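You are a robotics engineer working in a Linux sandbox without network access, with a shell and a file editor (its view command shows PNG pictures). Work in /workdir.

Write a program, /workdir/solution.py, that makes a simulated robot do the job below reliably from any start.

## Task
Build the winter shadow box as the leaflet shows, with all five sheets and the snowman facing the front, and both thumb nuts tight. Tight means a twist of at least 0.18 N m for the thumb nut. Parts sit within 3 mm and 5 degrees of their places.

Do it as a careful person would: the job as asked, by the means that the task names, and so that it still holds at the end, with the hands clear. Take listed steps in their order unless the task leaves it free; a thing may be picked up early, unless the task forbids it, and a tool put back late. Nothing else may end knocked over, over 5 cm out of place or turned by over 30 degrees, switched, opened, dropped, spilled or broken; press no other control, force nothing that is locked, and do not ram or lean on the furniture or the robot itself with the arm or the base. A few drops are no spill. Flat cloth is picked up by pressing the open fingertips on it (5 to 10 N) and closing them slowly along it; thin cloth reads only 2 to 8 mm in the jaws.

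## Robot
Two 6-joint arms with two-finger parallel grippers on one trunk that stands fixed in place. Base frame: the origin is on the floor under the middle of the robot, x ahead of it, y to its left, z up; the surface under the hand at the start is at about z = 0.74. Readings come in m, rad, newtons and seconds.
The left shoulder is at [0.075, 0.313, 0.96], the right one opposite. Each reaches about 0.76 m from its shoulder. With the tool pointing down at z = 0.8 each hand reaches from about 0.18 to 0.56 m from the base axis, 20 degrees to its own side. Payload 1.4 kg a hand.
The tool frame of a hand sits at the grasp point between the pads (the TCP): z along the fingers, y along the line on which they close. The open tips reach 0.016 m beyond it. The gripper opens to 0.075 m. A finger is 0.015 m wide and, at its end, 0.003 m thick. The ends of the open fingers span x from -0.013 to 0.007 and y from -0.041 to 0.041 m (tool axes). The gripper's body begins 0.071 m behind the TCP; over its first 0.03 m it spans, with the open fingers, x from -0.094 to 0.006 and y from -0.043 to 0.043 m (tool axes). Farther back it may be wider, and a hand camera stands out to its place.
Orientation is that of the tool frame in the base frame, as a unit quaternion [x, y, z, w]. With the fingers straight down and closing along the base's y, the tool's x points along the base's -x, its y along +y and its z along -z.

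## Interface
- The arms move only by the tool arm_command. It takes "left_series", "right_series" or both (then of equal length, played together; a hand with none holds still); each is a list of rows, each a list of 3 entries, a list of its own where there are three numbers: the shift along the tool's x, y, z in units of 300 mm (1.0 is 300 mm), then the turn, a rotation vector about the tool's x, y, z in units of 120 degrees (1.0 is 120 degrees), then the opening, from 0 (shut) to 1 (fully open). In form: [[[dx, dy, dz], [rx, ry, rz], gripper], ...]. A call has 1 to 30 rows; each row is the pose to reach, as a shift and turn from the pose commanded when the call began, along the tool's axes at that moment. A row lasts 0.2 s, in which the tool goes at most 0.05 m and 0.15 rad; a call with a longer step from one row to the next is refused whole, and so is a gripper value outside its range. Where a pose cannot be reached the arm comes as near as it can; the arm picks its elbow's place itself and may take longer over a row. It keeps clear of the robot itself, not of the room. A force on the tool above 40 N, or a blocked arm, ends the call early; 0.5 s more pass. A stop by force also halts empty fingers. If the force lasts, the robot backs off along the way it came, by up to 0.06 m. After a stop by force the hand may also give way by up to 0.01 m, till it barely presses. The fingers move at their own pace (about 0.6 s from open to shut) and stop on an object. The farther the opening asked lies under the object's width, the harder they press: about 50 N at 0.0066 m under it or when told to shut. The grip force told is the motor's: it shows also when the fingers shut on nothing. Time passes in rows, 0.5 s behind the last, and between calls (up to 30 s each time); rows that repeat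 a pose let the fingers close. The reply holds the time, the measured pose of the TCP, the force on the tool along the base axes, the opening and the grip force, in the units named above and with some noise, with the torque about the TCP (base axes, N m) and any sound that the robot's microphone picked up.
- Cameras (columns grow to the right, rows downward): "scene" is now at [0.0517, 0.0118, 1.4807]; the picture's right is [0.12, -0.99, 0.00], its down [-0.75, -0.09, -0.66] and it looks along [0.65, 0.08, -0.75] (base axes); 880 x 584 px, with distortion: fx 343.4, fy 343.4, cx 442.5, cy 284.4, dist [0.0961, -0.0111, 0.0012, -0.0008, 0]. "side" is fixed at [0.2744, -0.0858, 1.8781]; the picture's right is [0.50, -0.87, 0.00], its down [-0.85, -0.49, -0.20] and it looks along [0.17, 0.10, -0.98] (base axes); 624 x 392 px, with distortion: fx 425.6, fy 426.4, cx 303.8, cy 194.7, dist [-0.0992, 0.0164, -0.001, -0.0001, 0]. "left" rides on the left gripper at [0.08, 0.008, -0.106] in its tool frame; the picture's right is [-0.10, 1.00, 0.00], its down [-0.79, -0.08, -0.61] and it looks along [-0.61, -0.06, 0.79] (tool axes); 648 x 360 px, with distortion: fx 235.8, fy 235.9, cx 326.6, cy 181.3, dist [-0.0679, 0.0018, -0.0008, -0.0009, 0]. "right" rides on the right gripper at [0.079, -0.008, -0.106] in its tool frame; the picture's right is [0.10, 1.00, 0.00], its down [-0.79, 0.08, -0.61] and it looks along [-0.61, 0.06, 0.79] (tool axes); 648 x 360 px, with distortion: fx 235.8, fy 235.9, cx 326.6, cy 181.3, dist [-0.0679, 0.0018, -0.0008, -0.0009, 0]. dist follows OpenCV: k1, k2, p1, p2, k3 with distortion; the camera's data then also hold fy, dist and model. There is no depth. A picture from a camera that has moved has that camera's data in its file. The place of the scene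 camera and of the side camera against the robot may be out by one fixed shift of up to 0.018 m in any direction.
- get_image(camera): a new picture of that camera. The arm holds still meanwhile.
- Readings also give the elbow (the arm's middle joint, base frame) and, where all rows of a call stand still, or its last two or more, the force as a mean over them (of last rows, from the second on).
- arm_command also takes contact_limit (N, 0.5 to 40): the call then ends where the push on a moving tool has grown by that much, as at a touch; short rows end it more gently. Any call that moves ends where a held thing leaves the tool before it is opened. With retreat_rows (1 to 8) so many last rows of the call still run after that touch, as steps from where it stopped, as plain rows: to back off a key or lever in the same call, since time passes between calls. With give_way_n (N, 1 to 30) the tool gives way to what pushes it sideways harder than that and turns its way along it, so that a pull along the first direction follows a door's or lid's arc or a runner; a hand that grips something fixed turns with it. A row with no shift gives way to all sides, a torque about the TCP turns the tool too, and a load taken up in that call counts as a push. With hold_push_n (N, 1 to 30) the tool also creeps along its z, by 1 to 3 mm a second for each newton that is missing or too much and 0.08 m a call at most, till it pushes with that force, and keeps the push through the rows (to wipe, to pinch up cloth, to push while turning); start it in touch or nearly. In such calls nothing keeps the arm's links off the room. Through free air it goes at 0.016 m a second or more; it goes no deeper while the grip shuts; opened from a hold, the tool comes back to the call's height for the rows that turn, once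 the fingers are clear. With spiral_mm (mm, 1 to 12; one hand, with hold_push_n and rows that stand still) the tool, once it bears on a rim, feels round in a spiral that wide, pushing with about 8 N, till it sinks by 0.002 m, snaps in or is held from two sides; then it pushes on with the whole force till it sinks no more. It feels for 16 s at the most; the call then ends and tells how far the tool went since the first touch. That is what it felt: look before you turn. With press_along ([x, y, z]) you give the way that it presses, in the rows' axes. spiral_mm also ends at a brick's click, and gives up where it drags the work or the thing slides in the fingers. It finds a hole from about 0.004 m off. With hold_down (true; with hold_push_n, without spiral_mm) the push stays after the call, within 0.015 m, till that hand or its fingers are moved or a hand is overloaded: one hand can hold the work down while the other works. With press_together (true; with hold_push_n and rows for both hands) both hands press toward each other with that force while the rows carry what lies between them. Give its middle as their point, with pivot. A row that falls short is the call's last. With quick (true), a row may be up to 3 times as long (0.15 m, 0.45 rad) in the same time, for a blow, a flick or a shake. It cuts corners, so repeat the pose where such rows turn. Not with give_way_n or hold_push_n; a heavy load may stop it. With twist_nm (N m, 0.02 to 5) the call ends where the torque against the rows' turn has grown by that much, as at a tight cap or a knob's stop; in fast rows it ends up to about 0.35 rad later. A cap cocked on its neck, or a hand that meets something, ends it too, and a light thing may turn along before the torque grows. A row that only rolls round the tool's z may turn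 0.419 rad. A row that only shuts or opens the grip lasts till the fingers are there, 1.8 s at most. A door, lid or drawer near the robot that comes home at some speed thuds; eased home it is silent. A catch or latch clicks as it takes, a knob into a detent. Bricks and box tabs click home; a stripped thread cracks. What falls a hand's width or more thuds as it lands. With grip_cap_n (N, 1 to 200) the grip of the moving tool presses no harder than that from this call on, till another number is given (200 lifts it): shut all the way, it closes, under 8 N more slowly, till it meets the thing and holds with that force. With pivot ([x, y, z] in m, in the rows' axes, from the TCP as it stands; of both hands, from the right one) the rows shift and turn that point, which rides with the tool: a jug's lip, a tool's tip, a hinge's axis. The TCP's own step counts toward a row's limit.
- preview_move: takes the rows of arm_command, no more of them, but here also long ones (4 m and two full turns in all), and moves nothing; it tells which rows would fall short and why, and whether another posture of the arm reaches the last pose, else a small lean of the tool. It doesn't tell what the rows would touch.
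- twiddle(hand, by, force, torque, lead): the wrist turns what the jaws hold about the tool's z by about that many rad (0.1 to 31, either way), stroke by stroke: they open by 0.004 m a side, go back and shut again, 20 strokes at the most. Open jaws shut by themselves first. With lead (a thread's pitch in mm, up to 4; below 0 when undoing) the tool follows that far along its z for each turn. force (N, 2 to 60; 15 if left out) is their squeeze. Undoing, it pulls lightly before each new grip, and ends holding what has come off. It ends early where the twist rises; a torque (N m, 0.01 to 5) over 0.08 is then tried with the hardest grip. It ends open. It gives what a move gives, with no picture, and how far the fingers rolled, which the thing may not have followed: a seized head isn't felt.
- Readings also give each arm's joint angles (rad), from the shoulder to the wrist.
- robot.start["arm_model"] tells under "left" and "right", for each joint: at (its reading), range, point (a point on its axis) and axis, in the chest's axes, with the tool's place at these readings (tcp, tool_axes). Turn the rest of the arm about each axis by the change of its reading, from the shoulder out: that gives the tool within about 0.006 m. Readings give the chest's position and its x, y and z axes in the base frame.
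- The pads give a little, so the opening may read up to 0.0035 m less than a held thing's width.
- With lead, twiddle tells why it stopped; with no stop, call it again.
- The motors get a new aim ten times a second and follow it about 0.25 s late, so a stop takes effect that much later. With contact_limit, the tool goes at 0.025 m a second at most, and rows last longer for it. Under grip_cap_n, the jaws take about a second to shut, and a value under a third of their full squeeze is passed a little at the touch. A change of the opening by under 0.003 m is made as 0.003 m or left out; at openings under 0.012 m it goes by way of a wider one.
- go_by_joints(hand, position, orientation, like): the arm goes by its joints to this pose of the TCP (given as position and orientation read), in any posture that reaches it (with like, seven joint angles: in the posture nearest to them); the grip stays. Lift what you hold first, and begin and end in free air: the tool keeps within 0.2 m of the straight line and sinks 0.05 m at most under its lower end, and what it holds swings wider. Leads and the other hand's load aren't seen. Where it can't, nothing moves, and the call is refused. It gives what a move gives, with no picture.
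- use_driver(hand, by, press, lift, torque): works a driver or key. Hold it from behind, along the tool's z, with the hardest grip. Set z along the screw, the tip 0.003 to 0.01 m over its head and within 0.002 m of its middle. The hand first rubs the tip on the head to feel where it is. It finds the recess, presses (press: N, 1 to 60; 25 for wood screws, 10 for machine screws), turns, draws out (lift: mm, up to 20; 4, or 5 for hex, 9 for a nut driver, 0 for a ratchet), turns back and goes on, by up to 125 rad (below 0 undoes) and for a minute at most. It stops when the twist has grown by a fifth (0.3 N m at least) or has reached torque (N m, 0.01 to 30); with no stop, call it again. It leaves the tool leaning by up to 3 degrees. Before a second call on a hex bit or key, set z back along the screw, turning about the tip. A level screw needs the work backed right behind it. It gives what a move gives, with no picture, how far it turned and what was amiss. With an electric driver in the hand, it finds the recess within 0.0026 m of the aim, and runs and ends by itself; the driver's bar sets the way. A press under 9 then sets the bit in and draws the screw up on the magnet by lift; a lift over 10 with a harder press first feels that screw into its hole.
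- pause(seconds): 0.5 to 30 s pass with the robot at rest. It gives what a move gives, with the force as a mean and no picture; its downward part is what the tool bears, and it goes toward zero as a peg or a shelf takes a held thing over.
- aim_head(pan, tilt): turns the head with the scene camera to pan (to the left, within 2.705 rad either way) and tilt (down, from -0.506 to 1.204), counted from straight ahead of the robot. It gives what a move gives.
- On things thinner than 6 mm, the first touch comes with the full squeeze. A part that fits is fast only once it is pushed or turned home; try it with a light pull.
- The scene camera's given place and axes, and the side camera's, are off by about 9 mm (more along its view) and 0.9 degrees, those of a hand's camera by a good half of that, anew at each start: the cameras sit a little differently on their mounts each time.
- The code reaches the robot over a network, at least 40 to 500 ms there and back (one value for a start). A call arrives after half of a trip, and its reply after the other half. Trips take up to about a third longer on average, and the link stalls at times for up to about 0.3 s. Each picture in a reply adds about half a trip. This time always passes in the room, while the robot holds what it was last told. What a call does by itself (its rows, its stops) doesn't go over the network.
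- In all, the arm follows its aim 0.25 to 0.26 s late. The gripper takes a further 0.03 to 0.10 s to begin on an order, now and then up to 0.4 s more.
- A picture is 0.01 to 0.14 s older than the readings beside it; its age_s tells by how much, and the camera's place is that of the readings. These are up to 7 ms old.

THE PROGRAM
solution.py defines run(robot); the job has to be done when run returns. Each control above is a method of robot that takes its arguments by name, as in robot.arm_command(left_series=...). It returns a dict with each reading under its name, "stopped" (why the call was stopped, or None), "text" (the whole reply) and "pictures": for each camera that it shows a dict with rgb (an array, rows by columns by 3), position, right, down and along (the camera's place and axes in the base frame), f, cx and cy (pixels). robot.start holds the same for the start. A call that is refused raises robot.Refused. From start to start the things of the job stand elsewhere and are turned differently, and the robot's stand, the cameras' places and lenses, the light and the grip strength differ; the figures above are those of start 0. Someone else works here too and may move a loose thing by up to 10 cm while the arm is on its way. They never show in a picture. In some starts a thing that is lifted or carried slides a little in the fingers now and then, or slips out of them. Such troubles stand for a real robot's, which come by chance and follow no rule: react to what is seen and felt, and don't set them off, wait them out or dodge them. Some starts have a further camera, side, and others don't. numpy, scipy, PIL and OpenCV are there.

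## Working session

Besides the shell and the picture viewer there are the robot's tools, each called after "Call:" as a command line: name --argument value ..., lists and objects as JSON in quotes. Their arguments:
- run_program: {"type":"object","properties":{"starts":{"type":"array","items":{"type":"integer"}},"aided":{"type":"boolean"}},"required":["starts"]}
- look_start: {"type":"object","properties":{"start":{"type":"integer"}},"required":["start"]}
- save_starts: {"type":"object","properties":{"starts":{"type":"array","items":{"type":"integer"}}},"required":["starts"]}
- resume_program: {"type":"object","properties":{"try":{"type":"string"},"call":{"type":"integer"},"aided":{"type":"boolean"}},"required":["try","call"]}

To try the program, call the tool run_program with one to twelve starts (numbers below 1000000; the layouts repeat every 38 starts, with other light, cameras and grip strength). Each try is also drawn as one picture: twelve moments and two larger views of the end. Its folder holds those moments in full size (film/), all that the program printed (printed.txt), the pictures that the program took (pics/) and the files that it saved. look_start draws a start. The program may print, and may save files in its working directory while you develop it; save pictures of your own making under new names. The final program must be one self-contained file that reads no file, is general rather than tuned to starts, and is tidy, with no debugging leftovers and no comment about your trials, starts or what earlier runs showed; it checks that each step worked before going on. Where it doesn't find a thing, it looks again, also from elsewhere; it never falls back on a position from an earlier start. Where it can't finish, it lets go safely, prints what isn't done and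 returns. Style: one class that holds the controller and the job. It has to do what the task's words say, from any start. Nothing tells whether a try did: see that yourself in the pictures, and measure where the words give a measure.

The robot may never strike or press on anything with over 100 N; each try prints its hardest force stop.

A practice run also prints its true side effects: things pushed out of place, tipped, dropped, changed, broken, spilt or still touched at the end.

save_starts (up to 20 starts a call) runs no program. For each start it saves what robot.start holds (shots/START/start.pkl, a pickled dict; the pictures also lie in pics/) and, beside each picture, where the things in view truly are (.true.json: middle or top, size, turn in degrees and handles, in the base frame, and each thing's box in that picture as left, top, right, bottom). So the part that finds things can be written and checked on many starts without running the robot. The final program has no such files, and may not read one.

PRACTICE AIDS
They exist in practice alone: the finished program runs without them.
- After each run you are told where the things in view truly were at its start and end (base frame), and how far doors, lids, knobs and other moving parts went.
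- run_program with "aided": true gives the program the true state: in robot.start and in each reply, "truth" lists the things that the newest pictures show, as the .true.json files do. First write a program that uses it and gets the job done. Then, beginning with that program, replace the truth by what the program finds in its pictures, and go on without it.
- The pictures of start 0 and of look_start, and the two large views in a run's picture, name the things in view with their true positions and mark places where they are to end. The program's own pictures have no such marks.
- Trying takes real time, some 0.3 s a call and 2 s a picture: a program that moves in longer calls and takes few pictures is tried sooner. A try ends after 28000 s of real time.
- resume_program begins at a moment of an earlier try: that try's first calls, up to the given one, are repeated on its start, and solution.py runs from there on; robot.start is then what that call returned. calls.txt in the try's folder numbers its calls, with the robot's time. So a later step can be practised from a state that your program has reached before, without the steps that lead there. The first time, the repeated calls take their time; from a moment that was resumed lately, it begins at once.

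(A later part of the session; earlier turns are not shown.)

```bash
cd /workdir && cat src/j_job.py
```

```text
    # ------------------------------------------------------------ the job

    def prepare(self):
        """Finds the box and all parts, and calibrates both arms against the box."""
        for hand in SIDE:
            self.park(hand)
        for pan in (0.0, -0.3, 0.3):
            self.note(self.robot.aim_head(pan=pan, tilt=1.0))
            view = self.snap("scene")
            if self.find_box(view) and self.sight_box(view) and self.find_sheets(view):
                break
        else:
            raise Trouble("the box and its sheets are nowhere to be seen")
        self.back = self.box[0, 3] + BOARD_HIGH[0]
        for name in ("roof", *FIGURES, *NUTS):
            self.find_in(view, name)
        for hand, s in SIDE.items():
            self.grip(hand, JAW)
            calibrated = self.calibrate_eye(hand)
            seen = 0
            for yaw, elevation, reach in ((20, 50, 0.33), (60, 60, 0.3), (-10, 35, 0.3), (35, 70, 0.28), (80, 45, 0.3),
                                          (70, 30, 0.46), (10, 55, 0.27), (45, 40, 0.27)):
                view = self.look_at(hand, apply(self.box, (-0.01, 0, 0.05)), -s * yaw * DEG, elevation * DEG, reach)
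                seen += self.sight_box(view, search=True)
                calibrated = calibrated or self.calibrate_eye(hand)
                if seen == 6:
                    break
            if seen < 3 or not calibrated:
                raise Trouble(f"the {hand} hand's camera cannot be calibrated")
            self.park(hand)
        self.back = self.box[0, 3] + BOARD_HIGH[0] + 0.01
        self.home_of_box = self.box
        missing = [name for name in PARTS if name not in self.things]
        if missing:
            self.find(*missing)

    def move_both(self, goals, force=None):
        """Moves both hands at once, in straight lines and about as far each; force holds what each is to exert."""
        count = max(len(between(self.tool(hand), goals[hand], 0.008, 0.04)) for hand in SIDE)
        shares = np.arange(1, count + 2).clip(max=count) / count
        paths = {hand: self.leg(hand, self.joints(hand), self.solve(hand, goals[hand]), True, shares) for hand in SIDE}
        return self.drive(paths, force and {hand: [force[hand]] * len(shares) for hand in SIDE})

    def haul(self, starts, goals, press):
        """Slides the board with both hands, which go level from their starts to their goals and press down a little."""
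        ways = {hand: apply(goals[hand], PINCH) - apply(starts[hand], PINCH) for hand in SIDE}
        steps = math.ceil(max(map(np.linalg.norm, ways.values())) / 0.012)
        force = {hand: 3.5 * unit(way) - [0, 0, press] for hand, way in ways.items()}
        for k in itertools.chain(range(1, steps + 1), [steps] * 8):
            poses = {hand: [pose(ways[hand] * share / steps) @ starts[hand] for share in (k - 0.5, k)] for hand in SIDE}
            if not self.drive({hand: [self.solve(hand, T) for T in poses[hand]] for hand in SIDE},
                              {hand: [force[hand]] * 2 for hand in SIDE}):
                break
            misses = {hand: apply(poses[hand][1], PINCH) - apply(self.tool(hand), PINCH) for hand in SIDE}
            print("DBG haul", k, [(m*1000).round(1).tolist() for m in misses.values()], [f.round(1).tolist() for f in force.values()]) if k % 4 == 0 or k == steps else 0
            for hand, miss in misses.items():
                force[hand] = np.clip(force[hand] + miss * [80, 60, 0], -16, 16)
            if k == steps and all(misses[hand] @ unit(ways[hand]) < 0.002 for hand in SIDE):
                break
        self.move_both({hand: self.tool(hand) for hand in SIDE}, {hand: [0, 0.7 * s, 0] for hand, s in SIDE.items()})

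    def find_board_again(self, expected):
        """After the board has been slid to about a known pose, lifts the hands away and has them look where it is."""
        self.state[48:] = *expected[:2, 3], heading(expected)
        self.loosen_box(0.005, 0.02)
        for hand in SIDE:
            self.straight(hand, self.within_reach(hand, shifted(self.tool(hand), dz=0.09)))
            self.park(hand)
        for _ in range(2):
            seen = 0
            for hand, s in SIDE.items():
                for yaw in (20, 60):
                    view = self.look_at(hand, apply(self.box, (0, 0, 0.06)), -s * yaw * DEG, 60 * DEG, 0.27, PARTS)
                    seen += self.sight_box(view, search=True)
                self.park(hand)
            if seen > 1:
                return
            self.find_box(self.snap("scene"))
        raise Trouble("the box is not found again")

    def draw_board_near(self):
        """Pulls the board, by the frame's walls, to where the hands reach all of the box from above."""
        shift = WORK_X - self.box[0, 3]
        for hand in SIDE:
            self.park(hand)
        for hand in SIDE:
            self.grip(hand, 0.046)
            self.travel(hand, self.off_wall(hand, self.wall_grips()[hand]))
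            self.sight_box(self.snap(hand))
        self.move_both(self.wall_grips())
        held = [0.018 < self.grip(hand, 0.0, 40) < 0.026 for hand in SIDE]
        before = {hand: self.tool(hand) for hand in SIDE}
        if all(held):
            self.haul(before, {hand: shifted(T, dx=shift - 0.004) for hand, T in before.items()}, 2.0)
        slid = np.mean([apply(self.tool(hand), PINCH) - apply(before[hand], PINCH) for hand in SIDE], 0)
        for hand in SIDE:
            self.grip(hand, 0.05)
        self.move_both({hand: self.off_wall(hand, self.tool(hand)) for hand in SIDE})
        self.find_board_again(shifted(self.box, *slid[:2]))
        self.find("roof", *FIGURES, *NUTS)

    @staticmethod
    def off_wall(hand, T):
        """A tool pose just clear of a wall that is gripped at T, with the wrist turned away from the other arm."""
        R = rx(-SIDE[hand] * 5 * DEG) @ rz(-SIDE[hand] * 9 * DEG) @ T[:3, :3]
        return pose(apply(T, PINCH) + [-0.035, 0.004 * SIDE[hand], 0.015], R) @ pose(-PINCH)

    def wall_grips(self):
        return {hand: self.box @ pose((WALL_FRONT + 0.014, s * WALL_MIDDLE, 0.05), aim(0, 42 * DEG)) @ pose(-PINCH)
                for hand, s in SIDE.items()}

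    def hinders_pull(self, name):
        """Whether a loose thing would be swept along, might topple off the board, or is in the hands' way."""
        T, part = self.where(name), PARTS[name]
        solids, x, y = moved_solids(T, part.solids), *apply(inv(self.box), T[:3, 3])[:2]
        if lies(T) or x < BOARD_LOW[0] + 0.011 or y < BOARD_LOW[1] + 0.011:
            movers = moved_solids(self.box, BOARD_SOLIDS[:1]) + moved_solids(self.where("roof"), ROOF.solids)
            points = solid_points(solids)
            if any(distance(points + [way, 0, 0], 0.0, movers) < 0.015
                   for way in np.linspace(0, self.box[0, 3] - WORK_X, 12)):
                return True
        return any(self.clearance(hand, self.solve(hand, T), 0.05, solids) < 0.008
                   for hand, grip in self.wall_grips().items() for T in (grip, self.off_wall(hand, grip)))

    def clear_the_way(self):
        for _ in range(8):
            name = next((name for name in FIGURES + NUTS if self.hinders_pull(name)), None)
            if name is None:
                return
            self.examine(name)
            self.set_aside(name, self.fetch(name, lambda: self.plan_aside(name)))
        raise Trouble("the way for the board cannot be cleared")

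    @staticmethod
    def edge_pushes(box):
        """The tool poses in which the shut fingertips stand on the table and bear on the board's front edge."""
        return {hand: box @ pose((BOARD_LOW[0] - 0.003, s * 0.18, 0.001), ry(-5 * DEG) @ aim(-s * 90 * DEG))
                @ pose((0, 0, -0.016)) for hand, s in SIDE.items()}

    def push_board_back(self):
        """Pushes the board, by its front edge, to where it was found."""
        for _ in range(3):
            starts, goals = self.edge_pushes(shifted(self.box, dx=-0.008)), self.edge_pushes(self.home_of_box)
            if max(goals[hand][0, 3] - starts[hand][0, 3] for hand in SIDE) < 0.018:
                return
            for hand in SIDE:
                self.park(hand)
                self.grip(hand, 0.0, 20)
            for hand, T in starts.items():
                self.travel(hand, shifted(T, dx=-0.004, dz=0.03))
                self.straight(hand, T, 0.006, force=[0, 0, -1.5])
            self.haul(starts, goals, 1.5)
            self.move_both({hand: shifted(self.tool(hand), dx=-0.012, dz=0.012) for hand in SIDE})
            self.find_board_again(self.home_of_box)
            print("DBG pushed", untwist(inv(self.home_of_box) @ self.box)*1000)

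    def sits(self, name):
        """Whether a part's noted pose is that of its seat."""
        T, seat = self.things[name].pose, SEATS[name][0]
        print("DBG sits", name, (T[:3, 3] - seat[:3, 3])*1000, self.dbg_error(name))
        return np.linalg.norm(T[:3, 3] - seat[:3, 3]) < 0.0045 and not lies(T)

    def figure_sits(self, name, tolerance=3 * DEG):
        """Whether a figure stands in its ring, the snowman facing the front; None if it cannot be made out."""
        verdict, turns = None, []
        for yaw in (0, 20, -20):
            view = self.close_view(name, yaw * DEG, 40 * DEG)
            if not self.refit(name, view):
                continue
            if self.sits(name) and name != "snowman":
                return True
            if self.sits(name) and self.read_face(view, 45 * DEG):
                turns.append(wrap(heading(self.things[name].pose) - math.pi))
                if abs(np.mean(turns)) < tolerance:
                    return True
            verdict = False
        self.face_known = self.face_known and (name != "snowman" or bool(turns))
        return verdict

    def fit_figure(self, name):
        self.examine(name)
        if self.sits(name) and self.figure_sits(name):
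            return True
        plan = self.bring(name, SEATS[name], 0.03)
        self.insert(name, plan, 0.011, 0.001, 0.003)
        self.lower(name, plan, 0.0, 2.0)
        self.let_go(plan.hand, plan.release)
        return self.figure_sits(name)

    def fit_sheet(self, name):
        if self.sits(name):
            return True
        plan = self.bring(name, SEATS[name], 0.118)
        self.straight(plan.hand, self.within_reach(plan.hand, shifted(self.tool(plan.hand), dz=0.1)))
        self.insert(name, plan, 0.107, 0.085, 0.006)
        if all(self.lower(name, plan, 0.0, force, 0.008) > 0.004 for force in (3.0, 7.0, 12.0)):
            raise Trouble(f"the {name} sheet sticks in its slot")
        self.let_go(plan.hand, 0.012)
        self.put(name, self.box @ SEATS[name][0])
        view = self.snap(plan.hand)
        self.sight_box(view)
        if not self.refit(name, view):
            self.find(name)
        if self.sits(name):
            self.put(name, self.box @ SEATS[name][0])
        return self.sits(name)

    def roof_sits(self):
        """Measures how the roof lies on the frame, which the sightings of the box rely on from then on."""
        self.roof_known = False
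        self.roof_known = any(self.inspect("roof", yaw * DEG, 45 * DEG, 0.26) and self.sits("roof") for yaw in (0, 25))
        return self.roof_known

    def fit_roof(self, name):
        if self.sits(name) and self.roof_sits():
            return True
        plan = self.bring(name, SEATS[name], 0.04)
        self.insert(name, plan, 0.023, 0.008, 0.004)
        if all(self.lower(name, plan, 0.0, force) > 0.003 for force in (3.0, 7.0, 12.0)):
            raise Trouble("the roof sticks on the studs")
        self.let_go(plan.hand, plan.release)
        return self.roof_sits()

    def on_stud(self, name):
        return np.linalg.norm(self.things[name].pose[:3, 3] - SEATS[name][0][:3, 3]) < 0.011

    def height_on_stud(self, name):
        """Looks from the side how far over the roof a nut sits on its stud; it is endless if the nut is not there."""
        for yaw in (None, 0.0):
            view, seat = self.close_view(name, yaw, 30 * DEG), self.box @ SEATS[name][0]
            fit = max((fit_pose([view], NUT.outline, shifted(seat, dz=up), [0.0007, 0.0007, 0.004, 0.02, 0.02, 1e-4],
                                self.solids(name), reaches=(5, 4, 3, 2, 2)) for up in (0, PERCH)),
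                      key=lambda fit: fit.match)
            offset = fit.pose[:3, 3] - seat[:3, 3]
            print("DBG on stud", round(fit.match, 2), fit.count, offset*1000, self.dbg_error(name, fit.pose))
            if fit.match > 0.65 and np.linalg.norm(offset[:2]) < 0.004:
                return offset[2]
        return math.inf

    def fit_nut(self, name):
        """Sets a nut over its stud, where it sinks as far as the thread, and screws it down."""
        if not self.on_stud(name):
            self.examine(name)
        if not self.on_stud(name):
            plan = self.bring(name, SEATS[name], 0.028)
            inward = -np.sign(plan.goal[1, 3])
            self.rest_and_measure(name, plan, [shifted(plan.goal, x * MM, inward * y * MM)
                                               for x, y in ((-18, 22), (18, 22), (0, 28), (-28, 4), (28, 4))])
            self.insert(name, plan, 0.0145, PERCH - 0.001, 0.0034)
            self.let_go(plan.hand, plan.release)
        self.put(name, self.box @ shifted(SEATS[name][0], dz=PERCH))
        if self.height_on_stud(name) == math.inf:
            self.find(name)
            return False
        self.screw_down(name)
        self.roof_sits()
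        return self.height_on_stud(name) < PERCH / 2

    def over_stud(self, name, height, yaw):
        """The upright tool pose that grips a nut which is at some height on its stud."""
        return pose(apply(self.box @ SEATS[name][0], (0, 0, height + 0.0105)), aim(yaw)) @ pose(-PINCH)

    def stroke_range(self, name, hand):
        """The yaws from which and to which a hand can turn a nut clockwise in one go."""
        reached = [min(self.reserve(hand, self.over_stud(name, height, yaw)) for height in (0, 0.008)) > 0.02
                   for yaw in STROKE_YAWS]
        runs = [[yaw for yaw, _ in run] for good, run in itertools.groupby(zip(STROKE_YAWS, reached), lambda pair: pair[1])
                if good]
        run = max(runs, key=len, default=[0.0])
        spare = max(0.0, run[-1] - run[0] - 3.7) / 2
        return run[-1] - spare, run[0] + spare

    def roll(self, hand, name, height, start, end, push=0.0, **options):
        """Turns a hand about a stud. Tells whether it came to the end."""
        yaws = np.linspace(start, end, 1 + math.ceil(abs(end - start) / 0.135))
        path = [self.solve(hand, self.over_stud(name, height, yaw)) for yaw in (*yaws[1:], end)]
        return self.drive({hand: path}, {hand: [np.array([0, 0, -push])] * len(path)}, **options)

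    def yaw(self, hand, near_to):
        return near_to + wrap(heading(self.tool(hand), 1) - math.pi / 2 - near_to)

    def screw_down(self, name):
        """Turns a nut down its thread, stroke by stroke, and tightens it."""
        hand = max(SIDE, key=lambda hand: np.subtract(*self.stroke_range(name, hand))
                   + SIDE[hand] * (self.box @ SEATS[name][0])[1, 3])
        (start, end), height = self.stroke_range(name, hand), PERCH
        print("DBG strokes", hand, round(start/DEG), round(end/DEG))
        if start - end < 1.0:
            raise Trouble(f"no hand can turn the {name}")
        self.park(OTHER[hand])
        self.grip(hand, 0.044)
        self.travel(hand, self.within_reach(hand, self.over_stud(name, height + 0.025, start)))
        self.sight_box(self.snap(hand))
        self.straight(hand, self.over_stud(name, height, start), 0.006)
        tight = False
        for _ in range(math.ceil(60 / (start - end))):
            if not 0.02 < self.grip(hand, 0.0) < 0.028:
                break
            free = self.roll(hand, name, height, start, end, 1.5, twist_nm=0.25)
            print("DBG stroke", free, self.reading[hand + "_ft_torque"], self.reading[hand + "_ft_force"], round(self.opening(hand),4), untwist(inv(self.over_stud(name, height, end)) @ self.tool(hand))[:3]*1000)
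            if not free or self.reading[hand + "_ft_torque"][2] > 0.2:
                tight = self.tighten(hand, name, height, end)
            yaw = self.yaw(hand, (start + end) / 2)
            height = max(0.0, height - THREAD_PITCH * (start - yaw) / (2 * math.pi))
            self.straight(hand, self.tool(hand))
            self.grip(hand, 0.04)
            if tight:
                break
            self.roll(hand, name, height, yaw, start)
        self.grip(hand, 0.044)
        self.put(name, self.box @ shifted(SEATS[name][0], dz=0.0 if tight else PERCH))
        self.straight(hand, self.within_reach(hand, shifted(self.tool(hand), dz=0.03)), 0.006)
        if not tight:
            raise Trouble(f"the {name} does not come tight")

    def tighten(self, hand, name, height, end):
        """Turns a gripped nut on in small steps, as far as the stroke's end. Tells whether it is tight.

        The torque that is read includes the wrist's friction; the pads slip at about 0.55 N m.
        """
        yaw, torques = self.yaw(hand, end + 1.8), [0.0]
        while len(torques) < 16 and yaw > end - 0.03 and min(torques[-2:]) < 0.4:
            yaw -= 3 * DEG
            self.roll(hand, name, height, yaw + 3 * DEG, yaw, 1.5)
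            torques.append(self.reading[hand + "_ft_torque"][2])
        print("DBG torques", torques)
        return sorted(torques + [0.0])[-2] > (0.33 if len(torques) == 16 else 0.399)

    def complete(self, name):
        """Puts a part in its place; starts over if it slips from the hand, is seen not to sit right or a step fails."""
        fit = (self.fit_figure if name in FIGURES else self.fit_sheet if name in SLOTS
               else self.fit_nut if name in NUTS else self.fit_roof)
        lost = False
        for _ in range(6):
            try:
                self.empty_hands()
                if lost:
                    self.find(name)
                    lost = False
                if fit(name):
                    self.done.append(name)
                    return
            except Dropped:
                lost = True
            except Trouble as trouble:
                print(f"Starting over with the {name}: {trouble}")
                traceback.print_exc(file=__import__("sys").stdout)  # DBG
        raise Trouble(f"the {name} cannot be put in its place")

    def empty_hands(self):
        """Returns what the hands hold to where it was taken from, and opens fingers that are shut on anything else."""
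        for hand, arm in self.arms.items():
            name, plan = self.held(hand), arm.plan
            if name:
                plan.goal, plan.rise, plan.final = plan.origin, 0.03, False
                self.hover(name, plan, 0.018, exact=name in SLOTS)
                self.lower(name, plan, 0.0, 1.5)
                self.let_go(hand, plan.opening)
            elif arm.jaw == 0:
                self.grip(hand, self.opening(hand) + 0.016)

    def attempt(self, step, *arguments):
        """Runs a step. Tells whether it came to its end, and says why if not."""
        try:
            step(*arguments)
            return True
        except Exception as trouble:
            print(f"{step.__name__.replace('_', ' ')} failed: {trouble}")
            traceback.print_exc(file=__import__("sys").stdout)  # DBG
            return False

    def build(self):
        self.prepare()
        self.mark("prepared")  # DBG
        self.clear_the_way()
        self.mark("cleared")  # DBG
        for _ in range(3):
            if self.box[0, 3] > WORK_X + 0.015:
                self.draw_board_near()
        self.mark("pulled")  # DBG
        for name in SEATS:
            self.complete(name)
            self.mark(name)  # DBG

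    def check_figures(self):
        for name in FIGURES:
            if name in self.done and self.figure_sits(name, 4.5 * DEG) is False:
                self.done.remove(name)
                self.complete(name)

    def work(self):
        self.attempt(self.build)
        self.attempt(self.empty_hands)
        if self.home_of_box is not None:
            self.attempt(self.push_board_back)
            self.attempt(self.check_figures)
        for hand in SIDE:
            self.attempt(self.park, hand)
        missing = [name for name in SEATS if name not in self.done]
        print("Not done: " + ", ".join(missing) if missing else "The shadow box is built and both nuts are tight.")
```

```bash
cd /workdir && cat src/c_vision.py src/d_colour.py
```

```text
# ---------------------------------------------------------------- pictures

def make_view(picture):
    left, _, right = np.linalg.svd(np.array([picture["right"], picture["down"], picture["along"]], float).T)
    rgb = np.asarray(picture["rgb"])
    return SimpleNamespace(
        rgb=rgb, soft=cv2.GaussianBlur(np.sqrt(rgb.astype(np.float32) + 12), (0, 0), 0.6),
        pose=pose(picture["position"], left @ right), size=np.array(rgb.shape[1::-1]),
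        focus=np.array([picture["f"], picture.get("fy", picture["f"])]),
        centre=np.array([picture["cx"], picture["cy"]]), dist=picture.get("dist", [0] * 5),
        covered=np.zeros(rgb.shape[:2], np.uint8))


def to_pixels(view, seen):
    """Pixels of points that are given in the camera's axes."""
    depth = np.maximum(seen[..., 2], 1e-3)
    x, y = np.clip(seen[..., 0] / depth, -2, 2), np.clip(seen[..., 1] / depth, -2, 2)
    k1, k2, p1, p2, k3 = view.dist
    r2 = np.minimum(x * x + y * y, 4.2)
    k = 1 + r2 * (k1 + r2 * (k2 + r2 * k3))
    return np.stack([x * k + 2 * p1 * x * y + p2 * (r2 + 2 * x * x),
                     y * k + p1 * (r2 + 2 * y * y) + 2 * p2 * x * y], -1) * view.focus + view.centre


def project(view, points):
    return to_pixels(view, apply(inv(view.pose), points))


def rays(view, pixels):
    """Base-frame directions through the pixels."""
    pixels = np.asarray(pixels, float)
    seen = np.concatenate([(pixels - view.centre) / view.focus, np.ones_like(pixels[..., :1])], -1)
    for _ in range(20):
        seen[..., :2] += (pixels - to_pixels(view, seen)) / view.focus
    return unit(seen @ view.pose[:3, :3].T)


def at_height(view, pixels, z):
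    way = rays(view, pixels)
    return view.pose[:3, 3] + way * (z - view.pose[2, 3]) / np.minimum(way[..., 2:], -1e-3)


def lookup(view, image, pixels):
    """Nearest-pixel values of a map; zero outside the picture."""
    index = np.rint(pixels).astype(int)
    inside = ((index >= 0) & (index < view.size)).all(-1)
    index = np.clip(index, 0, view.size - 1)
    return image[index[..., 1], index[..., 0]] * inside


def in_sight(view, points, solids=()):
    """Which points lie in the picture, hidden neither by the robot nor by one of the solids."""
    seen = apply(inv(view.pose), points)
    pixels = to_pixels(view, seen)
    good = (seen[:, 2] > 0.02) & (np.abs(seen[:, :2]) < 1.8 * seen[:, 2:]).all(1)
    good &= ((pixels > 3) & (pixels < view.size - 4)).all(1) & (lookup(view, view.covered, pixels) == 0)
    for frame, low, high in solids:
        back = inv(frame)
        start = apply(back, points)
        way = apply(back, view.pose[:3, 3]) - start + 1e-12
        a, b = (low + 3e-4 - start) / way, (high - 3e-4 - start) / way
        enter, leave = np.minimum(a, b).max(1), np.maximum(a, b).min(1)
        good &= ~((enter < leave) & (leave > 0) & (enter < 1))
    return good


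def cover(view, points, margin):
    """Marks the convex body with these corners as blocking the view."""
    seen = apply(inv(view.pose), points)
    seen = seen[seen[:, 2] > 0.005]
    if len(seen) > 2:
        hull = cv2.convexHull(np.rint(to_pixels(view, seen)).astype(np.int32))
        cv2.fillConvexPoly(view.covered, hull, 1)
        cv2.polylines(view.covered, [hull], True, 1, 2 * margin)


def visible(view, outline, solids):
    """The rows of an outline that show, with their pixels and the edges' normals in the picture."""
    facing = ((view.pose[:3, 3] - outline[:, :3]) * outline[:, 6:]).sum(1) >= 0
    outline = outline[facing & in_sight(view, outline[:, :3], solids)]
    pixels = project(view, outline[:, :3])
    along = unit(project(view, outline[:, :3] + 1e-3 * outline[:, 3:6]) - pixels)
    return outline[:, :3], pixels, along[:, ::-1] * [1, -1]


def probe(view, pixels, normals, reach):
    """Distance along each normal to the likeliest edge within reach, and the weight that edge deserves."""
    steps = np.arange(-reach - 1, reach + 1.01, 0.5)
    profile = 0
    for aside in (-1, 0, 1):
        at = (pixels + aside * normals[:, ::-1] * [1, -1])[:, None] + normals[:, None] * steps[:, None]
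        profile = profile + cv2.remap(view.soft, at.astype(np.float32), None, cv2.INTER_LINEAR,
                                      borderMode=cv2.BORDER_REPLICATE) / 3
    slope = np.linalg.norm(profile[:, 2:] - profile[:, :-2], axis=-1)
    before, middle, after, steps = slope[:, :-2], slope[:, 1:-1], slope[:, 2:], steps[2:-2]
    merit = ((middle > before) & (middle >= after)) * np.minimum(middle, 0.8) * np.exp(-1.4 * (steps / reach) ** 2)
    best = np.arange(len(pixels)), merit.argmax(1)
    bend = np.minimum(before[best] - 2 * middle[best] + after[best], -1e-6)
    offsets = steps[best[1]] + np.clip(0.25 * (before[best] - after[best]) / bend, -0.5, 0.5)
    return offsets, np.clip((middle[best] - 0.08) / 0.25, 0, 1) * (merit[best] > 0)


def fit_pose(views, outline_of, start, spread_of_start, solids=(), own=(), reaches=(6, 4, 3, 2, 2)):
    """Fits a rigid thing to the edges in some views.

    outline_of(eye) gives its outline for a viewpoint in its own frame, own are its solids, and spread_of_start
    tells how far it may be from the start pose along and about its own axes.
    """
    T, prior = start, np.diag(1 / np.square(spread_of_start))
    found = SimpleNamespace(pose=start, match=0.0, count=0, information=np.zeros((6, 6)))
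    for reach in reaches:
        rows = []
        for view in views:
            outline = moved(T, outline_of(apply(inv(T), view.pose[:3, 3])))
            points, pixels, normals = visible(view, outline, list(solids) + moved_solids(T, own))
            if len(points):
                pull = np.stack([((project(view, points + 1e-5 * axis) - pixels) * normals).sum(1) / 1e-5
                                 for axis in T[:3, :3].T], 1)
                rows.append(np.c_[pull, np.cross(apply(inv(T), points), pull), *probe(view, pixels, normals, reach)])
        if not rows:
            return found
        rows = np.vstack(rows)
        J, offsets, strength = rows[:, :6], rows[:, 6], rows[:, 7]
        step, home = np.zeros(6), untwist(inv(T) @ start)
        for _ in range(6):
            miss = offsets - J @ step
            weights = strength / (1 + (4 * miss / reach) ** 2) ** 2
            information = J.T @ (J * weights[:, None])
            step = np.linalg.solve(information + prior, J.T @ (weights * offsets) + prior @ home)
        T = T @ twist(step)
        found = SimpleNamespace(pose=T, match=float(np.mean((np.abs(miss) < 0.8) & (strength > 0.1))),
                                count=len(J), information=information)
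    return found


def edge_maps(view):
    """For eight directions of the normal, how much each pixel stands out as an edge."""
    soft = cv2.GaussianBlur(view.soft, (0, 0), 0.8)
    gx, gy = cv2.Sobel(soft, -1, 1, 0) / 8, cv2.Sobel(soft, -1, 0, 1) / 8
    maps = []
    for a in np.arange(8) * math.pi / 8:
        c, s = np.float32(math.cos(a)), np.float32(math.sin(a))
        edge = np.linalg.norm(gx * c + gy * s, axis=2) - 1.5 * np.linalg.norm(gy * c - gx * s, axis=2)
        edge = cv2.dilate(np.clip(edge, 0, 0.3) * (view.covered == 0), np.ones((3, 3), np.uint8))
        maps.append(cv2.GaussianBlur(edge, (0, 0), 1.5) - 0.7 * cv2.GaussianBlur(edge, (0, 0), 8))
    return np.array(maps)


def edge_scores(view, maps, seen, normals):
    """The mean edge merit of each of several placings of the same outline points, given in the camera's axes."""
    bins = np.rint(np.arctan2(normals[:, 1], normals[:, 0]) * 8 / math.pi).astype(int) % 8
    pixels = to_pixels(view, seen)
    return sum(lookup(view, maps[k], pixels[:, bins == k]).sum(1) for k in range(8)) / max(1, len(bins))


def swings(view, outline, solids, span):
    """The few turns about the camera, of up to span, that bring an outline best onto the picture's edges."""
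    points, _, normals = visible(view, outline, solids)
    across = np.arange(-span, span + 1e-6, 3 / view.focus[0])
    turns = np.array(list(itertools.product(across, across, np.linspace(-0.7, 0.7, 9) * span)))
    seen = np.einsum("nj,kij->kni", apply(inv(view.pose), points[::2]), Rotation.from_rotvec(turns).as_matrix())
    scores, best = edge_scores(view, edge_maps(view), seen, normals[::2]), []
    for _ in range(3):
        turn = turns[scores.argmax()]
        scores[np.linalg.norm((turns - turn) * [1, 1, 0.4], axis=1) < 5 / view.focus[0]] = -np.inf
        best.append(view.pose @ pose(R=rotv(turn)) @ inv(view.pose))
    return best


def fit_box(view, box, solids, span=0.0, roof=None):
    """Fits the frame in a view; a search, as far round as span, goes by the board as well."""
    outline = box_outline(apply(inv(box), view.pose[:3, 3]), roof)
    if span:
        outline = np.vstack([outline, BOARD_OUTLINE])
    shifts = swings(view, moved(box, outline), solids, span) if span else [np.eye(4)]
    own = moved_solids(inv(box), solids)
    searches = [(3, 3, 2, 2, 2), (6, 6, 5, 5, 4, 4, 3, 3, 2, 2)] + [(12, 9, 7, 5, 4, 3, 2, 2)] * (span > 0)
    return max((fit_pose([view], lambda eye: outline, shift @ box, [0.02] * 3 + [0.08] * 3, own=own, reaches=reaches)
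                for shift in shifts for reaches in searches), key=lambda fit: fit.match)


def ramp(value, zero, one):
    return np.clip((value - zero) / (one - zero), 0, 1)


def colour_maps(view):
    """For each of the kit's colours, how much each pixel has it."""
    red, green, blue = np.log(cv2.GaussianBlur(view.rgb.astype(np.float32), (0, 0), 0.6) + 6).transpose(2, 0, 1)
    warm, cold, free = red - green, blue - green, view.covered == 0
    grey = free & (np.abs(warm) < 0.2) & (np.abs(cold) < 0.2)
    if grey.mean() > 0.05:
        warm, cold = warm - np.median(warm[grey]), cold - np.median(cold[grey])
    light = green - np.median(green[free])
    maps = {"pink": ramp(warm, 0.08, 0.35) * ramp(cold, -0.06, 0.1) * ramp(warm - cold, 0.8, 0.55)
            * ramp(warm - cold, -0.1, 0.05),
            "green": ramp(-warm, 0.2, 0.5) * ramp(-cold, 0.1, 0.3),
            "yellow": ramp(-cold, 0.55, 0.95) * ramp(warm, 0.6, 0.42) * ramp(warm, -0.1, 0.08),
            "red": ramp(warm - np.abs(cold), 0.5, 0.9),
            "blue": ramp(cold, 0.25, 0.5) * ramp(warm, 0.0, -0.2),
            "purple": ramp(cold, 0.3, 0.6) * ramp(warm, 0.0, 0.15),
            "white": ramp(np.hypot(warm, cold), 0.3, 0.15) * ramp(light, -0.7, 0.0),
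            "black": ramp(light, -0.45, -0.95)}
    maps["wood"] = ramp(warm - cold, 0.15, 0.3) * ramp(warm - cold, 1.3, 0.9)
    maps.update({"not " + colour: 1 - maps[colour] for colour in ("yellow", "wood")})
    return {colour: (image * free).astype(np.float32) for colour, image in maps.items()}


def peaks(image, blur, least, count):
    """The pixels of the highest hills of a map."""
    soft = cv2.GaussianBlur(image, (0, 0), blur)
    rows, columns = np.nonzero((soft == cv2.dilate(soft, np.ones((int(4 * blur) | 1,) * 2))) & (soft > least))
    return np.c_[columns, rows][np.argsort(-soft[rows, columns])[:count]].astype(float)


def paint_scores(view, maps, paint, poses):
    """How well a part's colours show at each of many poses, from 0 to 1."""
    seen, scores = inv(view.pose) @ poses, []
    for colour, dots in paint.items():
        points = np.einsum("nij,kj->nki", seen[:, :3, :3], dots[:, :3]) + seen[:, None, :3, 3]
        facing = np.maximum(-(np.einsum("nij,kj->nki", seen[:, :3, :3], dots[:, 3:]) * unit(points)).sum(-1), 0)
        shown = lookup(view, maps[colour], to_pixels(view, points))
        scores.append(((shown * facing).sum(1) + 0.3) / (facing.sum(1) + 0.6))
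    return np.exp(np.mean(np.log(np.array(scores) + 0.01), 0))


def bar_colour(view, maps, name, T):
    """How much a sheet's colour shows where its top bar would be."""
    bar = apply(T, line((-2, -55, 94), (-2, 55, 94), 20)[:, :3])
    return lookup(view, maps[SHEET_COLOURS[name]], project(view, bar)).mean()


def scatter(centre, span, count, turns):
    """Poses on a level grid round a point, with each of the given rotations."""
    steps = np.linspace(-span, span, count)
    poses = np.tile(np.eye(4), (len(turns), count, count, 1, 1))
    poses[..., :3, :3] = np.array(turns)[:, None, None]
    poses[..., :3, 3] = centre + np.stack(np.broadcast_arrays(steps[:, None], steps, 0.0), -1)
    return poses.reshape(-1, 4, 4)
```

```bash
cd /workdir && cat src/b_model.py | sed -n 1,229p; cat lib.py; cat src/dev.py 2>/dev/null || cat dev.py
```

```text
# ---------------------------------------------------------------- the kit
# The box frame has its origin on the table under the middle of the shadow box, x to its back and y to its left.
# An outline is an array of rows: a point, the edge's direction there, and the way it must face to be seen.
# A solid is a box given as (pose, low corner, high corner).

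BOARD_LOW, BOARD_HIGH = np.array([-116, -360, 0]) * MM, np.array([144, 360, 9]) * MM
BOARD_TOP, FLOOR_TOP, RING_TOP, WALL_TOP, ROOF_TOP, STUD_TOP = np.array([9, 21, 27.7, 123, 131, 141.5]) * MM
THREAD_TOP, THREAD_PITCH = 136.5 * MM, 1 * MM
PERCH = THREAD_TOP - ROOF_TOP
WALL_MIDDLE, WALL_FRONT = 75.7 * MM, -32 * MM
STUDS = np.array([[20, 78.3], [20, -78.3]]) * MM
RINGS = {"snowman": np.array([-54, 40]) * MM, "fir": np.array([-54, -45]) * MM}
SLOTS = {"night sky": 60 * MM, "village": 40 * MM, "fir wood": 20 * MM, "snowdrift": 0.0, "front arch": -20 * MM}
RAILS_X, RAILS_Y = (np.arange(5) * 45 - 76) * MM, 235 * MM
RAILS = [pose((x, RAILS_Y, BOARD_TOP)) for x in RAILS_X]
SHEET_COLOURS = {"night sky": "blue", "village": "purple", "fir wood": "green", "snowdrift": "white", "front arch": "red"}


def solid(low, high, T=None, scale=MM):
    return np.eye(4) if T is None else T, np.minimum(low, high) * scale, np.maximum(low, high) * scale


def moved_solids(T, solids):
    return [(T @ frame, low, high) for frame, low, high in solids]


def moved(T, outline):
    return np.hstack([apply(T, outline[:, :3]), outline[:, 3:6] @ T[:3, :3].T, outline[:, 6:] @ T[:3, :3].T])


def line(a, b, count, facing=(0, 0, 0), scale=MM):
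    a, b = np.array(a) * scale, np.array(b) * scale
    points = a + (b - a) * ((np.arange(count) + 0.5) / count)[:, None]
    return np.hstack([points, np.tile(np.r_[unit(b - a), facing], (count, 1))])


def circle(centre, radius, count, facing=0):
    a = np.arange(count) * 2 * math.pi / count
    out = np.c_[np.cos(a), np.sin(a), 0 * a]
    return np.hstack([np.array(centre) + radius * out, np.cross([0, 0, 1], out), facing * out])


def frame_model():
    """Outline and solids of the shadow box's frame."""
    edges = [line((-74, -90, 21), (-74, 90, 21), 24), line((73.5, -60, 21), (73.5, 60, 21), 16)]
    solids = [solid((-74, -90, 9), (74, 90, 21))]
    for s in (1, -1):
        solids += [solid((-32, s * 73.5, 21), (72, s * 87, 123)), solid((-31, s * 64.5, 21), (71, s * 73.5, 122.5))]
        edges += [line((-74, s * 90, 21), (-40, s * 90, 21), 5), line((-32, s * 87, 123), (72, s * 87, 123), 20)]
        for x, tooth in ((-32, -31), (72, 71)):
            edges += [line((x, s * 87, 21), (x, s * 87, 123), 18), line((x, s * 74, 123), (x, s * 87, 123), 3),
                      line((tooth, s * 64.5, 21), (tooth, s * 64.5, 111), 14)]
        for x in (slot / MM for slot in SLOTS.values()):
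            edges.append(line((x - 3, s * 73.5, 123), (x + 3, s * 73.5, 123), 2))
            for e in (1, -1):
                edges += [line((x + e * 2.17, s * 64.5, 24), (x + e * 2.17, s * 64.5, 105), 10, (0, -s, 0)),
                          line((x + e * 4.2, s * 66.5, 123), (x + e * 4.2, s * 71.5, 123), 2)]
            if x < 50:
                edges.append(line((x + 6.2, s * 64.5, 123), (x + 13.8, s * 64.5, 123), 3))
    for x, y in RINGS.values():
        edges += [circle((x, y, RING_TOP), 17.2 * MM, 24), circle((x, y, RING_TOP), 13.55 * MM, 20)]
    return np.vstack(edges), solids


def board_model():
    """Outline and solids of the board with its rails."""
    edges = [line((x, -360, 9), (x, 360, 9), 60) for x in (-115.8, 143.6)]
    edges += [line((-116, y, 9), (144, y, 9), 24) for y in (-360, 360)]
    solids = [solid(BOARD_LOW, BOARD_HIGH, scale=1)]
    for x in RAILS_X / MM:
        edges += [line((x - 8.3, 175, z), (x - 8.3, 295, z), 10) for z in (9, 22)]
        solids.append(solid((x - 8.3, 174.5, 9), (x + 8.3, 295.5, 22)))
    return np.vstack(edges), solids


FRAME_OUTLINE, FRAME_SOLIDS = frame_model()
BOARD_OUTLINE, BOARD_SOLIDS = board_model()
ROOF_PLACE = solid((-36, -92, 123), (76, 92, 131))
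BODY = [solid((-200, -500, 0), (160, 500, 840)), solid((-200, -500, 0), (140, 500, 885)),
        solid((-50, 230, 0), (130, 370, 990)), solid((-50, -230, 0), (130, -370, 990))]


def finger_outline(opening):
    """The fingers' outline as their own hand's camera sees it."""
    edges = []
    for s in (1, -1):
        def at(x, thick, z):
            return np.array([x, s * (opening / MM / 2 + thick), z])

        tip, heel = at(5.6, 2.56, 15.8), at(-8.1, 0, 16)
        kink = at(5.07, 7.49, -10)
        for a, b, count in ((tip, kink, 12), (kink, at(5.55, 23.65, -50), 16), (heel, at(-46.6, 1.83, -30), 14),
                            (at(6, 0, 16), heel, 5), (tip, at(5.6, 0, 15.8), 3)):
            edges.append(line(a + 0.18 * (b - a), b - 0.12 * (b - a), count))
    return np.vstack(edges)


def ball(centre, radius, low, high, colour):
    angles = np.linspace(*np.arcsin(np.clip((np.array([low, high]) - centre) / radius, -1, 1)), 9)[:-1]
    return [(radius * math.cos(a), centre + radius * math.sin(a), colour) for a in angles]


def band(radii, heights, lean=0.0, count=16):
    """Points on circles about z, each with a surface normal that leans up from the level by lean."""
    rings = [circle((0, 0, z * MM), r * MM, count, 1) for r, z in np.broadcast(radii, heights)]
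    points = np.vstack(rings)
    return np.c_[points[:, :3], points[:, 6:8] * math.cos(lean), np.full(len(points), math.sin(lean))]


def turned_part(profile, **facts):
    """A solid of revolution about z, from rows of radius, height and the colour of the way to the next row."""
    rim = np.array([row[:2] for row in profile], float) * MM
    normals, colours = unit(np.diff(rim, axis=0)[:, ::-1] * [1, -1]), [row[2] for row in profile]
    levels = np.arange(rim[0, 1] + 0.5 * MM, rim[-1, 1], 1.5 * MM)
    radii = np.interp(levels, rim[:, 1], rim[:, 0])

    def hidden(points, eye):
        way = (eye - points)[:, None]
        along = (levels - points[:, 2:]) / (way[..., 2] + 1e-9)
        passing = np.linalg.norm(points[:, None, :2] + along[..., None] * way[..., :2], axis=-1)
        return ((along > 0) & (passing < radii - 0.35 * MM)).any(1)

    def outline(eye):
        bearing, out = math.atan2(eye[1], eye[0]), math.hypot(eye[0], eye[1])
        rows = [np.zeros((0, 9))]
        for k, (a, b, (nr, nz)) in enumerate(zip(rim, rim[1:], normals)):
            cosine = (nr * a[0] - nz * (eye[2] - a[1])) / (nr * out + 1e-12)
            for angle in (math.acos(cosine), -math.acos(cosine)) if abs(cosine) < 1 else ():
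                ends = [rz(bearing + angle) @ [r, 0, z] for r, z in (a, b)]
                rows.append(line(*ends, max(1, round(np.linalg.norm(b - a) / (2 * MM))), scale=1))
            if k:
                ring = circle((0, 0, a[1]), a[0], max(6, round(a[0] / (0.4 * MM))))
                radial = ring[:, :2] @ eye[:2] / max(a[0], 1e-6) - a[0]
                below, above = (n[0] * radial + n[1] * (eye[2] - a[1]) > 0 for n in normals[k - 1:k + 1])
                rows.append(ring[(below | above) if colours[k - 1] != colours[k] else below != above])
        rows = np.vstack(rows)
        return rows[~hidden(rows[:, :3], eye)]

    radius, height = rim.max(0)
    step = np.linspace(rim[0, 1], height, 1 + math.ceil((height - rim[0, 1]) / 0.02))
    widths = [radii[(levels > a) & (levels < b)].max() for a, b in zip(step, step[1:])]
    return SimpleNamespace(
        outline=outline, hidden=hidden, own=[], radius=radius, height=height, **facts,
        solids=[solid((-w, -w, a), (w, w, b), scale=1) for w, a, b in zip(widths, step, step[1:])])


def brick_outline(x, y, low, high, count):
    corners = [(-x, -y), (x, -y), (x, y), (-x, y)]
    return np.vstack([line((*a, z0), (*(a if z0 != z1 else b), z1), count if z0 == z1 else 2)
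                      for a, b in zip(corners, corners[1:] + corners[:1])
                      for z0, z1 in ((low, low), (high, high), (low, high))])


def square_part(outline, solids, **facts):
    return SimpleNamespace(outline=lambda eye: outline, own=solids, solids=solids, **facts)


# A part's paint tells where each colour shows on it; its first colour is the one to look for.
# Its waist is the height of the place to grip, and its width the size across that place.
# A figure may lie on its side, with the given tilt of its axis and height of its origin.
STUD = turned_part([(2.9, 123, "steel")] + ball(138.6, 2.9, 138.6, 141.5, "steel") + [(0, 141.5, "steel")])
SNOWMAN = turned_part(
    [(0, 0, "pink"), (12.6, 0, "pink"), (12.6, 7.2, "pink")] + ball(19, 13, 7.2, 30.6, "white")
    + ball(38.2, 9.5, 30.6, 45.9, "white")
    + [(5.5, 45.9, "black"), (10, 45.9, "black"), (10, 48.1, "black"), (7.5, 48.1, "teal"), (7.5, 51, "teal"),
       (6.5, 51, "black"), (6.5, 59, "black"), (0, 59, "black")],
    paint={"pink": np.vstack([band(12.6, [1.5, 5]), band(8, 0, -math.pi / 2)]),
           "white": np.vstack([band(12.5, [17, 23], 0.2), band(9, 37)]),
           "black": np.vstack([band(6.5, [53, 57]), band(4, 59, math.pi / 2)])},
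    waist=19 * MM, width=26 * MM, lying=(95.5 * DEG, 14.8 * MM))
FIR = turned_part(
    [(0, 0, "yellow"), (12.8, 0, "yellow"), (12.8, 7, "yellow"), (3.5, 7, "brown"), (3.5, 13, "green"),
     (14.4, 13, "green"), (14.4, 21.1, "green"), (8.9, 28.4, "green"), (11.4, 28.4, "green"), (11.4, 36.2, "green"),
     (6.9, 42, "green"), (8.1, 42, "green"), (0, 61, "green")],
    paint={"green": np.vstack([band(14, [15, 20]), band([10.5, 11, 6.5, 3], [25, 33, 44, 52], 0.4)]),
           "yellow": np.vstack([band(12.6, [1.5, 5], -0.7), band(8, 0, -math.pi / 2)])},
    waist=18 * MM, width=28.5 * MM, lying=(101 * DEG, 18.2 * MM))
NUT = turned_part(
    [(0, 0, "brass"), (6.2, 0, "brass"), (6.2, 3.9, "brass"), (12.5, 3.9, "brass"), (12.5, 12.8, "face"),
     (2.9, 12.8, "hole"), (0, 12.8, "hole")],
    paint={"yellow": np.vstack([band([6, 11], 13, math.pi / 2), band(12.7, [6, 11])]),
           "not yellow": band(19, 8, math.pi / 2)},
    waist=9 * MM, width=25.6 * MM, lying=None)
ROOF = square_part(
    np.vstack([brick_outline(56, 92, 0, 8, 16), brick_outline(9, 17.2, 8, 30, 5)]
              + [circle(np.array([0, y, 8]) * MM, 3.7 * MM, 10) for y in (-78, 78)]),
    [solid((-56, -92, 0), (56, 92, 8)), solid((-9, -17.2, 8), (9, 17.2, 30))],
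    paint={"red": np.vstack([band([3, 8], 30, math.pi / 2), band(9, [14, 24])]),
           "white": band([42, 52], 8, math.pi / 2)},
    waist=21 * MM, lying=None)
SHEET = square_part(brick_outline(2, 70, 0, 100, 16), [solid((-2, -70, 0), (2, 70, 100))],
                    waist=94 * MM, width=4 * MM, lying=None)
NOSE = np.array([(r, 0, 38) for r in (10.5, 11.5, 12.5, 13.5)]) * MM
BUTTONS_AND_EYES = np.array([(12.6, 0, 15.7), (12.5, 0, 23.2), (8.6, 3.4, 41.2), (8.6, -3.4, 41.2)]) * MM
FIGURES, NUTS = ("snowman", "fir"), ("first nut", "second nut")
PARTS = {"snowman": SNOWMAN, "fir": FIR, "roof": ROOF, **dict.fromkeys(NUTS, NUT), **dict.fromkeys(SLOTS, SHEET)}


# The poses against the box in which each part is in its place.
SEATS = {**{name: [pose((x, y, FLOOR_TOP), rz(math.pi))] for name, (x, y) in RINGS.items()},
         **{name: [pose((x, 0, FLOOR_TOP))] for name, x in SLOTS.items()},
         "roof": [pose((STUDS[0, 0], 0, WALL_TOP), rz(turn)) for turn in (0, math.pi)],
         **{name: [pose((x, y, ROOF_TOP))] for name, (x, y) in zip(NUTS, STUDS)}}


def patch(xs, ys, z):
    return np.array([(x * MM, y * MM, z * MM, 0, 0, 1) for x in xs for y in ys])


BOX_PAINT = {"wood": np.vstack([patch([-108, -96], range(-350, 351, 50), 9), patch([-80, -40, 0], [-350, 350], 9)]),
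             "not wood": np.vstack([patch([-126, -140], range(-350, 351, 50), 0), patch([-80, -40, 0], [-372, 372], 0)]),
             "white": patch([-66, -20, 20, 60], [-15, 15], 21)}


def box_outline(eye, roof):
    """The outline of the frame with its studs, and of the roof if that has a pose."""
    studs = [moved(pose((x, y, 0)), STUD.outline(eye - [x, y, 0])[::2]) for x, y in STUDS]
    return np.vstack([FRAME_OUTLINE, *studs, *([] if roof is None else [moved(roof, ROOF.outline(eye))] * 2)])


def lies(T):
    return T[2, 2] < 0.7


def closest_twin(part, T, other):
    """Of the poses that look like T, the one that is turned most like the other."""
    turns = (0, math.pi) if part.own else np.arange(360) * DEG
    return T @ pose(R=max((rz(a) for a in turns), key=lambda R: np.sum(T[:3, :3] @ R * other[:3, :3])))
import glob
for _f in sorted(glob.glob('/workdir/src/[a-d]_*.py')): exec(compile(open(_f).read(),_f,'exec'))
import pickle,time
from common import grid,save,start,truth
np.set_printoptions(precision=2,suppress=True,linewidth=200)
def tcp_of(rd,h): return pose(rd[h+'_position'],Rotation.from_quat(rd[h+'_orientation']).as_matrix())
def draw(v,pts,s=3,col=(255,0,0),im=None):
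    if im is None: im=cv2.resize(v.rgb,None,fx=s,fy=s,interpolation=cv2.INTER_CUBIC)
    for u in project(v,pts): cv2.circle(im,tuple(((u+.5)*s-.5).round().astype(int).tolist()),1,col,-1)
    return im
def load_class(extra=''):
    src=''.join(open(f).read() for f in sorted(glob.glob('/workdir/src/[e-x]_*.py')))+extra
    open('/tmp/cls.py','w').write(src); exec(compile(src,'/tmp/cls.py','exec'),globals()); return ShadowBoxBuilder
def replay(run,fy,extra='',verbose=False):
    st,rec,log=pickle.load(open(f'runs/{run}/rec.pkl','rb')); cur=[None]
    b=load_class(extra)(SimpleNamespace(start=st,get_image=lambda camera:cur[0])); b.state[48:50]=.513,fy
    return b,cur,rec
def from_state(run,call):
    cls=load_class(open('/workdir/dev.py').read().split('def run(')[0]); b=Dev.__new__(Dev); np.set_printoptions(precision=3)
    vars(b).update(pickle.load(open(f'runs/{run}/state_{call}.pkl','rb'))); b.robot=SimpleNamespace(truth=[],n=0); return b
def from_pic(run,k,_c={}):
    if run not in _c: _c[run]=pickle.load(open(f'runs/{run}/rec.pkl','rb'))[0]
    cam,png,d,tr,st=_c[run][k]
    cls=load_class(open('/workdir/dev.py').read().split('def run(')[0]); b=Dev.__new__(Dev); vars(b).update(pickle.loads(st)); b.robot=SimpleNamespace(truth=tr,n=0)
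    v=SimpleNamespace(**d); v.rgb=cv2.imdecode(png,1); v.soft=cv2.GaussianBlur(np.sqrt(v.rgb.astype(np.float32)+12),(0,0),.6); v.covered=np.zeros(v.rgb.shape[:2],np.uint8); b.mark_robot(v)
    return b,v


import pickle, base64, traceback, time, zlib
np.set_printoptions(precision=1, suppress=True, linewidth=200, legacy='1.25')
TRUE = {"snowman": "snowman", "fir": "fir figure", "roof": "roof", "first nut": "nut", "second nut": "nut"}
def dbg_angles(T): return 'yaw %.0f pitch %.0f' % (wrap(heading(T, 1) - math.pi / 2) / DEG, math.atan2(-T[2, 0], -T[2, 2]) / DEG)
class Counted:
    def __init__(s, robot, n=0): s.r, s.n, s.start, s.Refused, s.truth = robot, n, robot.start, robot.Refused, robot.start.get('truth', [])
    def __getattr__(s, k):
        def call(**kw):
            s.n += 1
            r = getattr(s.r, k)(**kw)
            if k == 'get_image': s.truth = r.get('truth', [])
            return r
        return call
class Dev(ShadowBoxBuilder):
    views = []; log = []
    def snap(self, camera):
        v = super().snap(camera); print(f'[{self.robot.n} p{len(Dev.views)}]', end=' ')
        Dev.views.append((camera, cv2.imencode('.png', v.rgb)[1], {k: x for k, x in vars(v).items() if k not in ('rgb', 'soft', 'covered')}, self.robot.truth, pickle.dumps(self.pack())))
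        return v
    def send(self, series, **o):
        r = super().send(series, **o)
        for h in series: Dev.log.append((h, inverse(h, self.arms[h].sent), self.arms[h].q, self.reading[h + '_ft_force'], self.reading[h + '_ft_torque']))
        return r
    def pack(self): return {k: v for k, v in vars(self).items() if k != 'robot'}
    def mark(self, tag):
        print(f'\n=== {tag} call {self.robot.n} clock {self.reading["clock"]} cpu {time.process_time():.0f}')
        pickle.dump(self.pack(), open(f'state_{self.robot.n}.pkl', 'wb'))
    def dbg_error(self, name, T=None):
        """truth minus estimate (mm), both taken against the box; then yaw and tilt"""
        T = self.where(name) if T is None else T
        ts = [t for t in self.robot.truth if TRUE.get(name, name + ' sheet') in t['name']]
        if not ts: return ''
        for f in self.robot.truth:
            if 'box frame' in f['name']: self.gauge = pose((*f['centre'][:2], .74), rz((f['yaw'] + 90) * DEG))
        if not hasattr(self, 'gauge') or np.shape(self.gauge) != (4, 4): return ''
        T = inv(self.box) @ T; c = apply(T, (0, 0, ts[0]['size'][2] / 2)); G = inv(self.gauge)
        t = min(ts, key=lambda t: np.linalg.norm(c - apply(G, t['centre'])))
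        return f"TRUE {(apply(G, t['centre']) - c) * 1000} yaw {wrap((t['yaw'] - 90) * DEG + heading(G)) / DEG:.0f} vs {heading(T) / DEG:.1f} tilt {t['tilt']} vs {math.acos(min(1, T[2, 2])) / DEG:.0f}"
def run(robot):
    import sys
    out = sys.stdout; sys.stdout = open('log.txt', 'w', buffering=1)
    b = Dev.__new__(Dev)
    if STATE: vars(b).update(pickle.loads(zlib.decompress(base64.b64decode(STATE)))); b.robot = Counted(robot, CALL)
    else: b.__init__(Counted(robot))
    try: body(b)
    except Exception: print(traceback.format_exc())
    finally:
        b.mark('end'); pickle.dump((Dev.views, Dev.log), open('rec.pkl', 'wb')); sys.stdout.close(); sys.stdout = out
        lines = open('log.txt').read().splitlines()
        print('\n'.join(l[:110] for l in lines if any(k in l for k in ('Starting over', 'failed:', 'Not done', 'is built', '=== end', 'thing left', 'passed its limit', 'was blocked')))[-900:])
```

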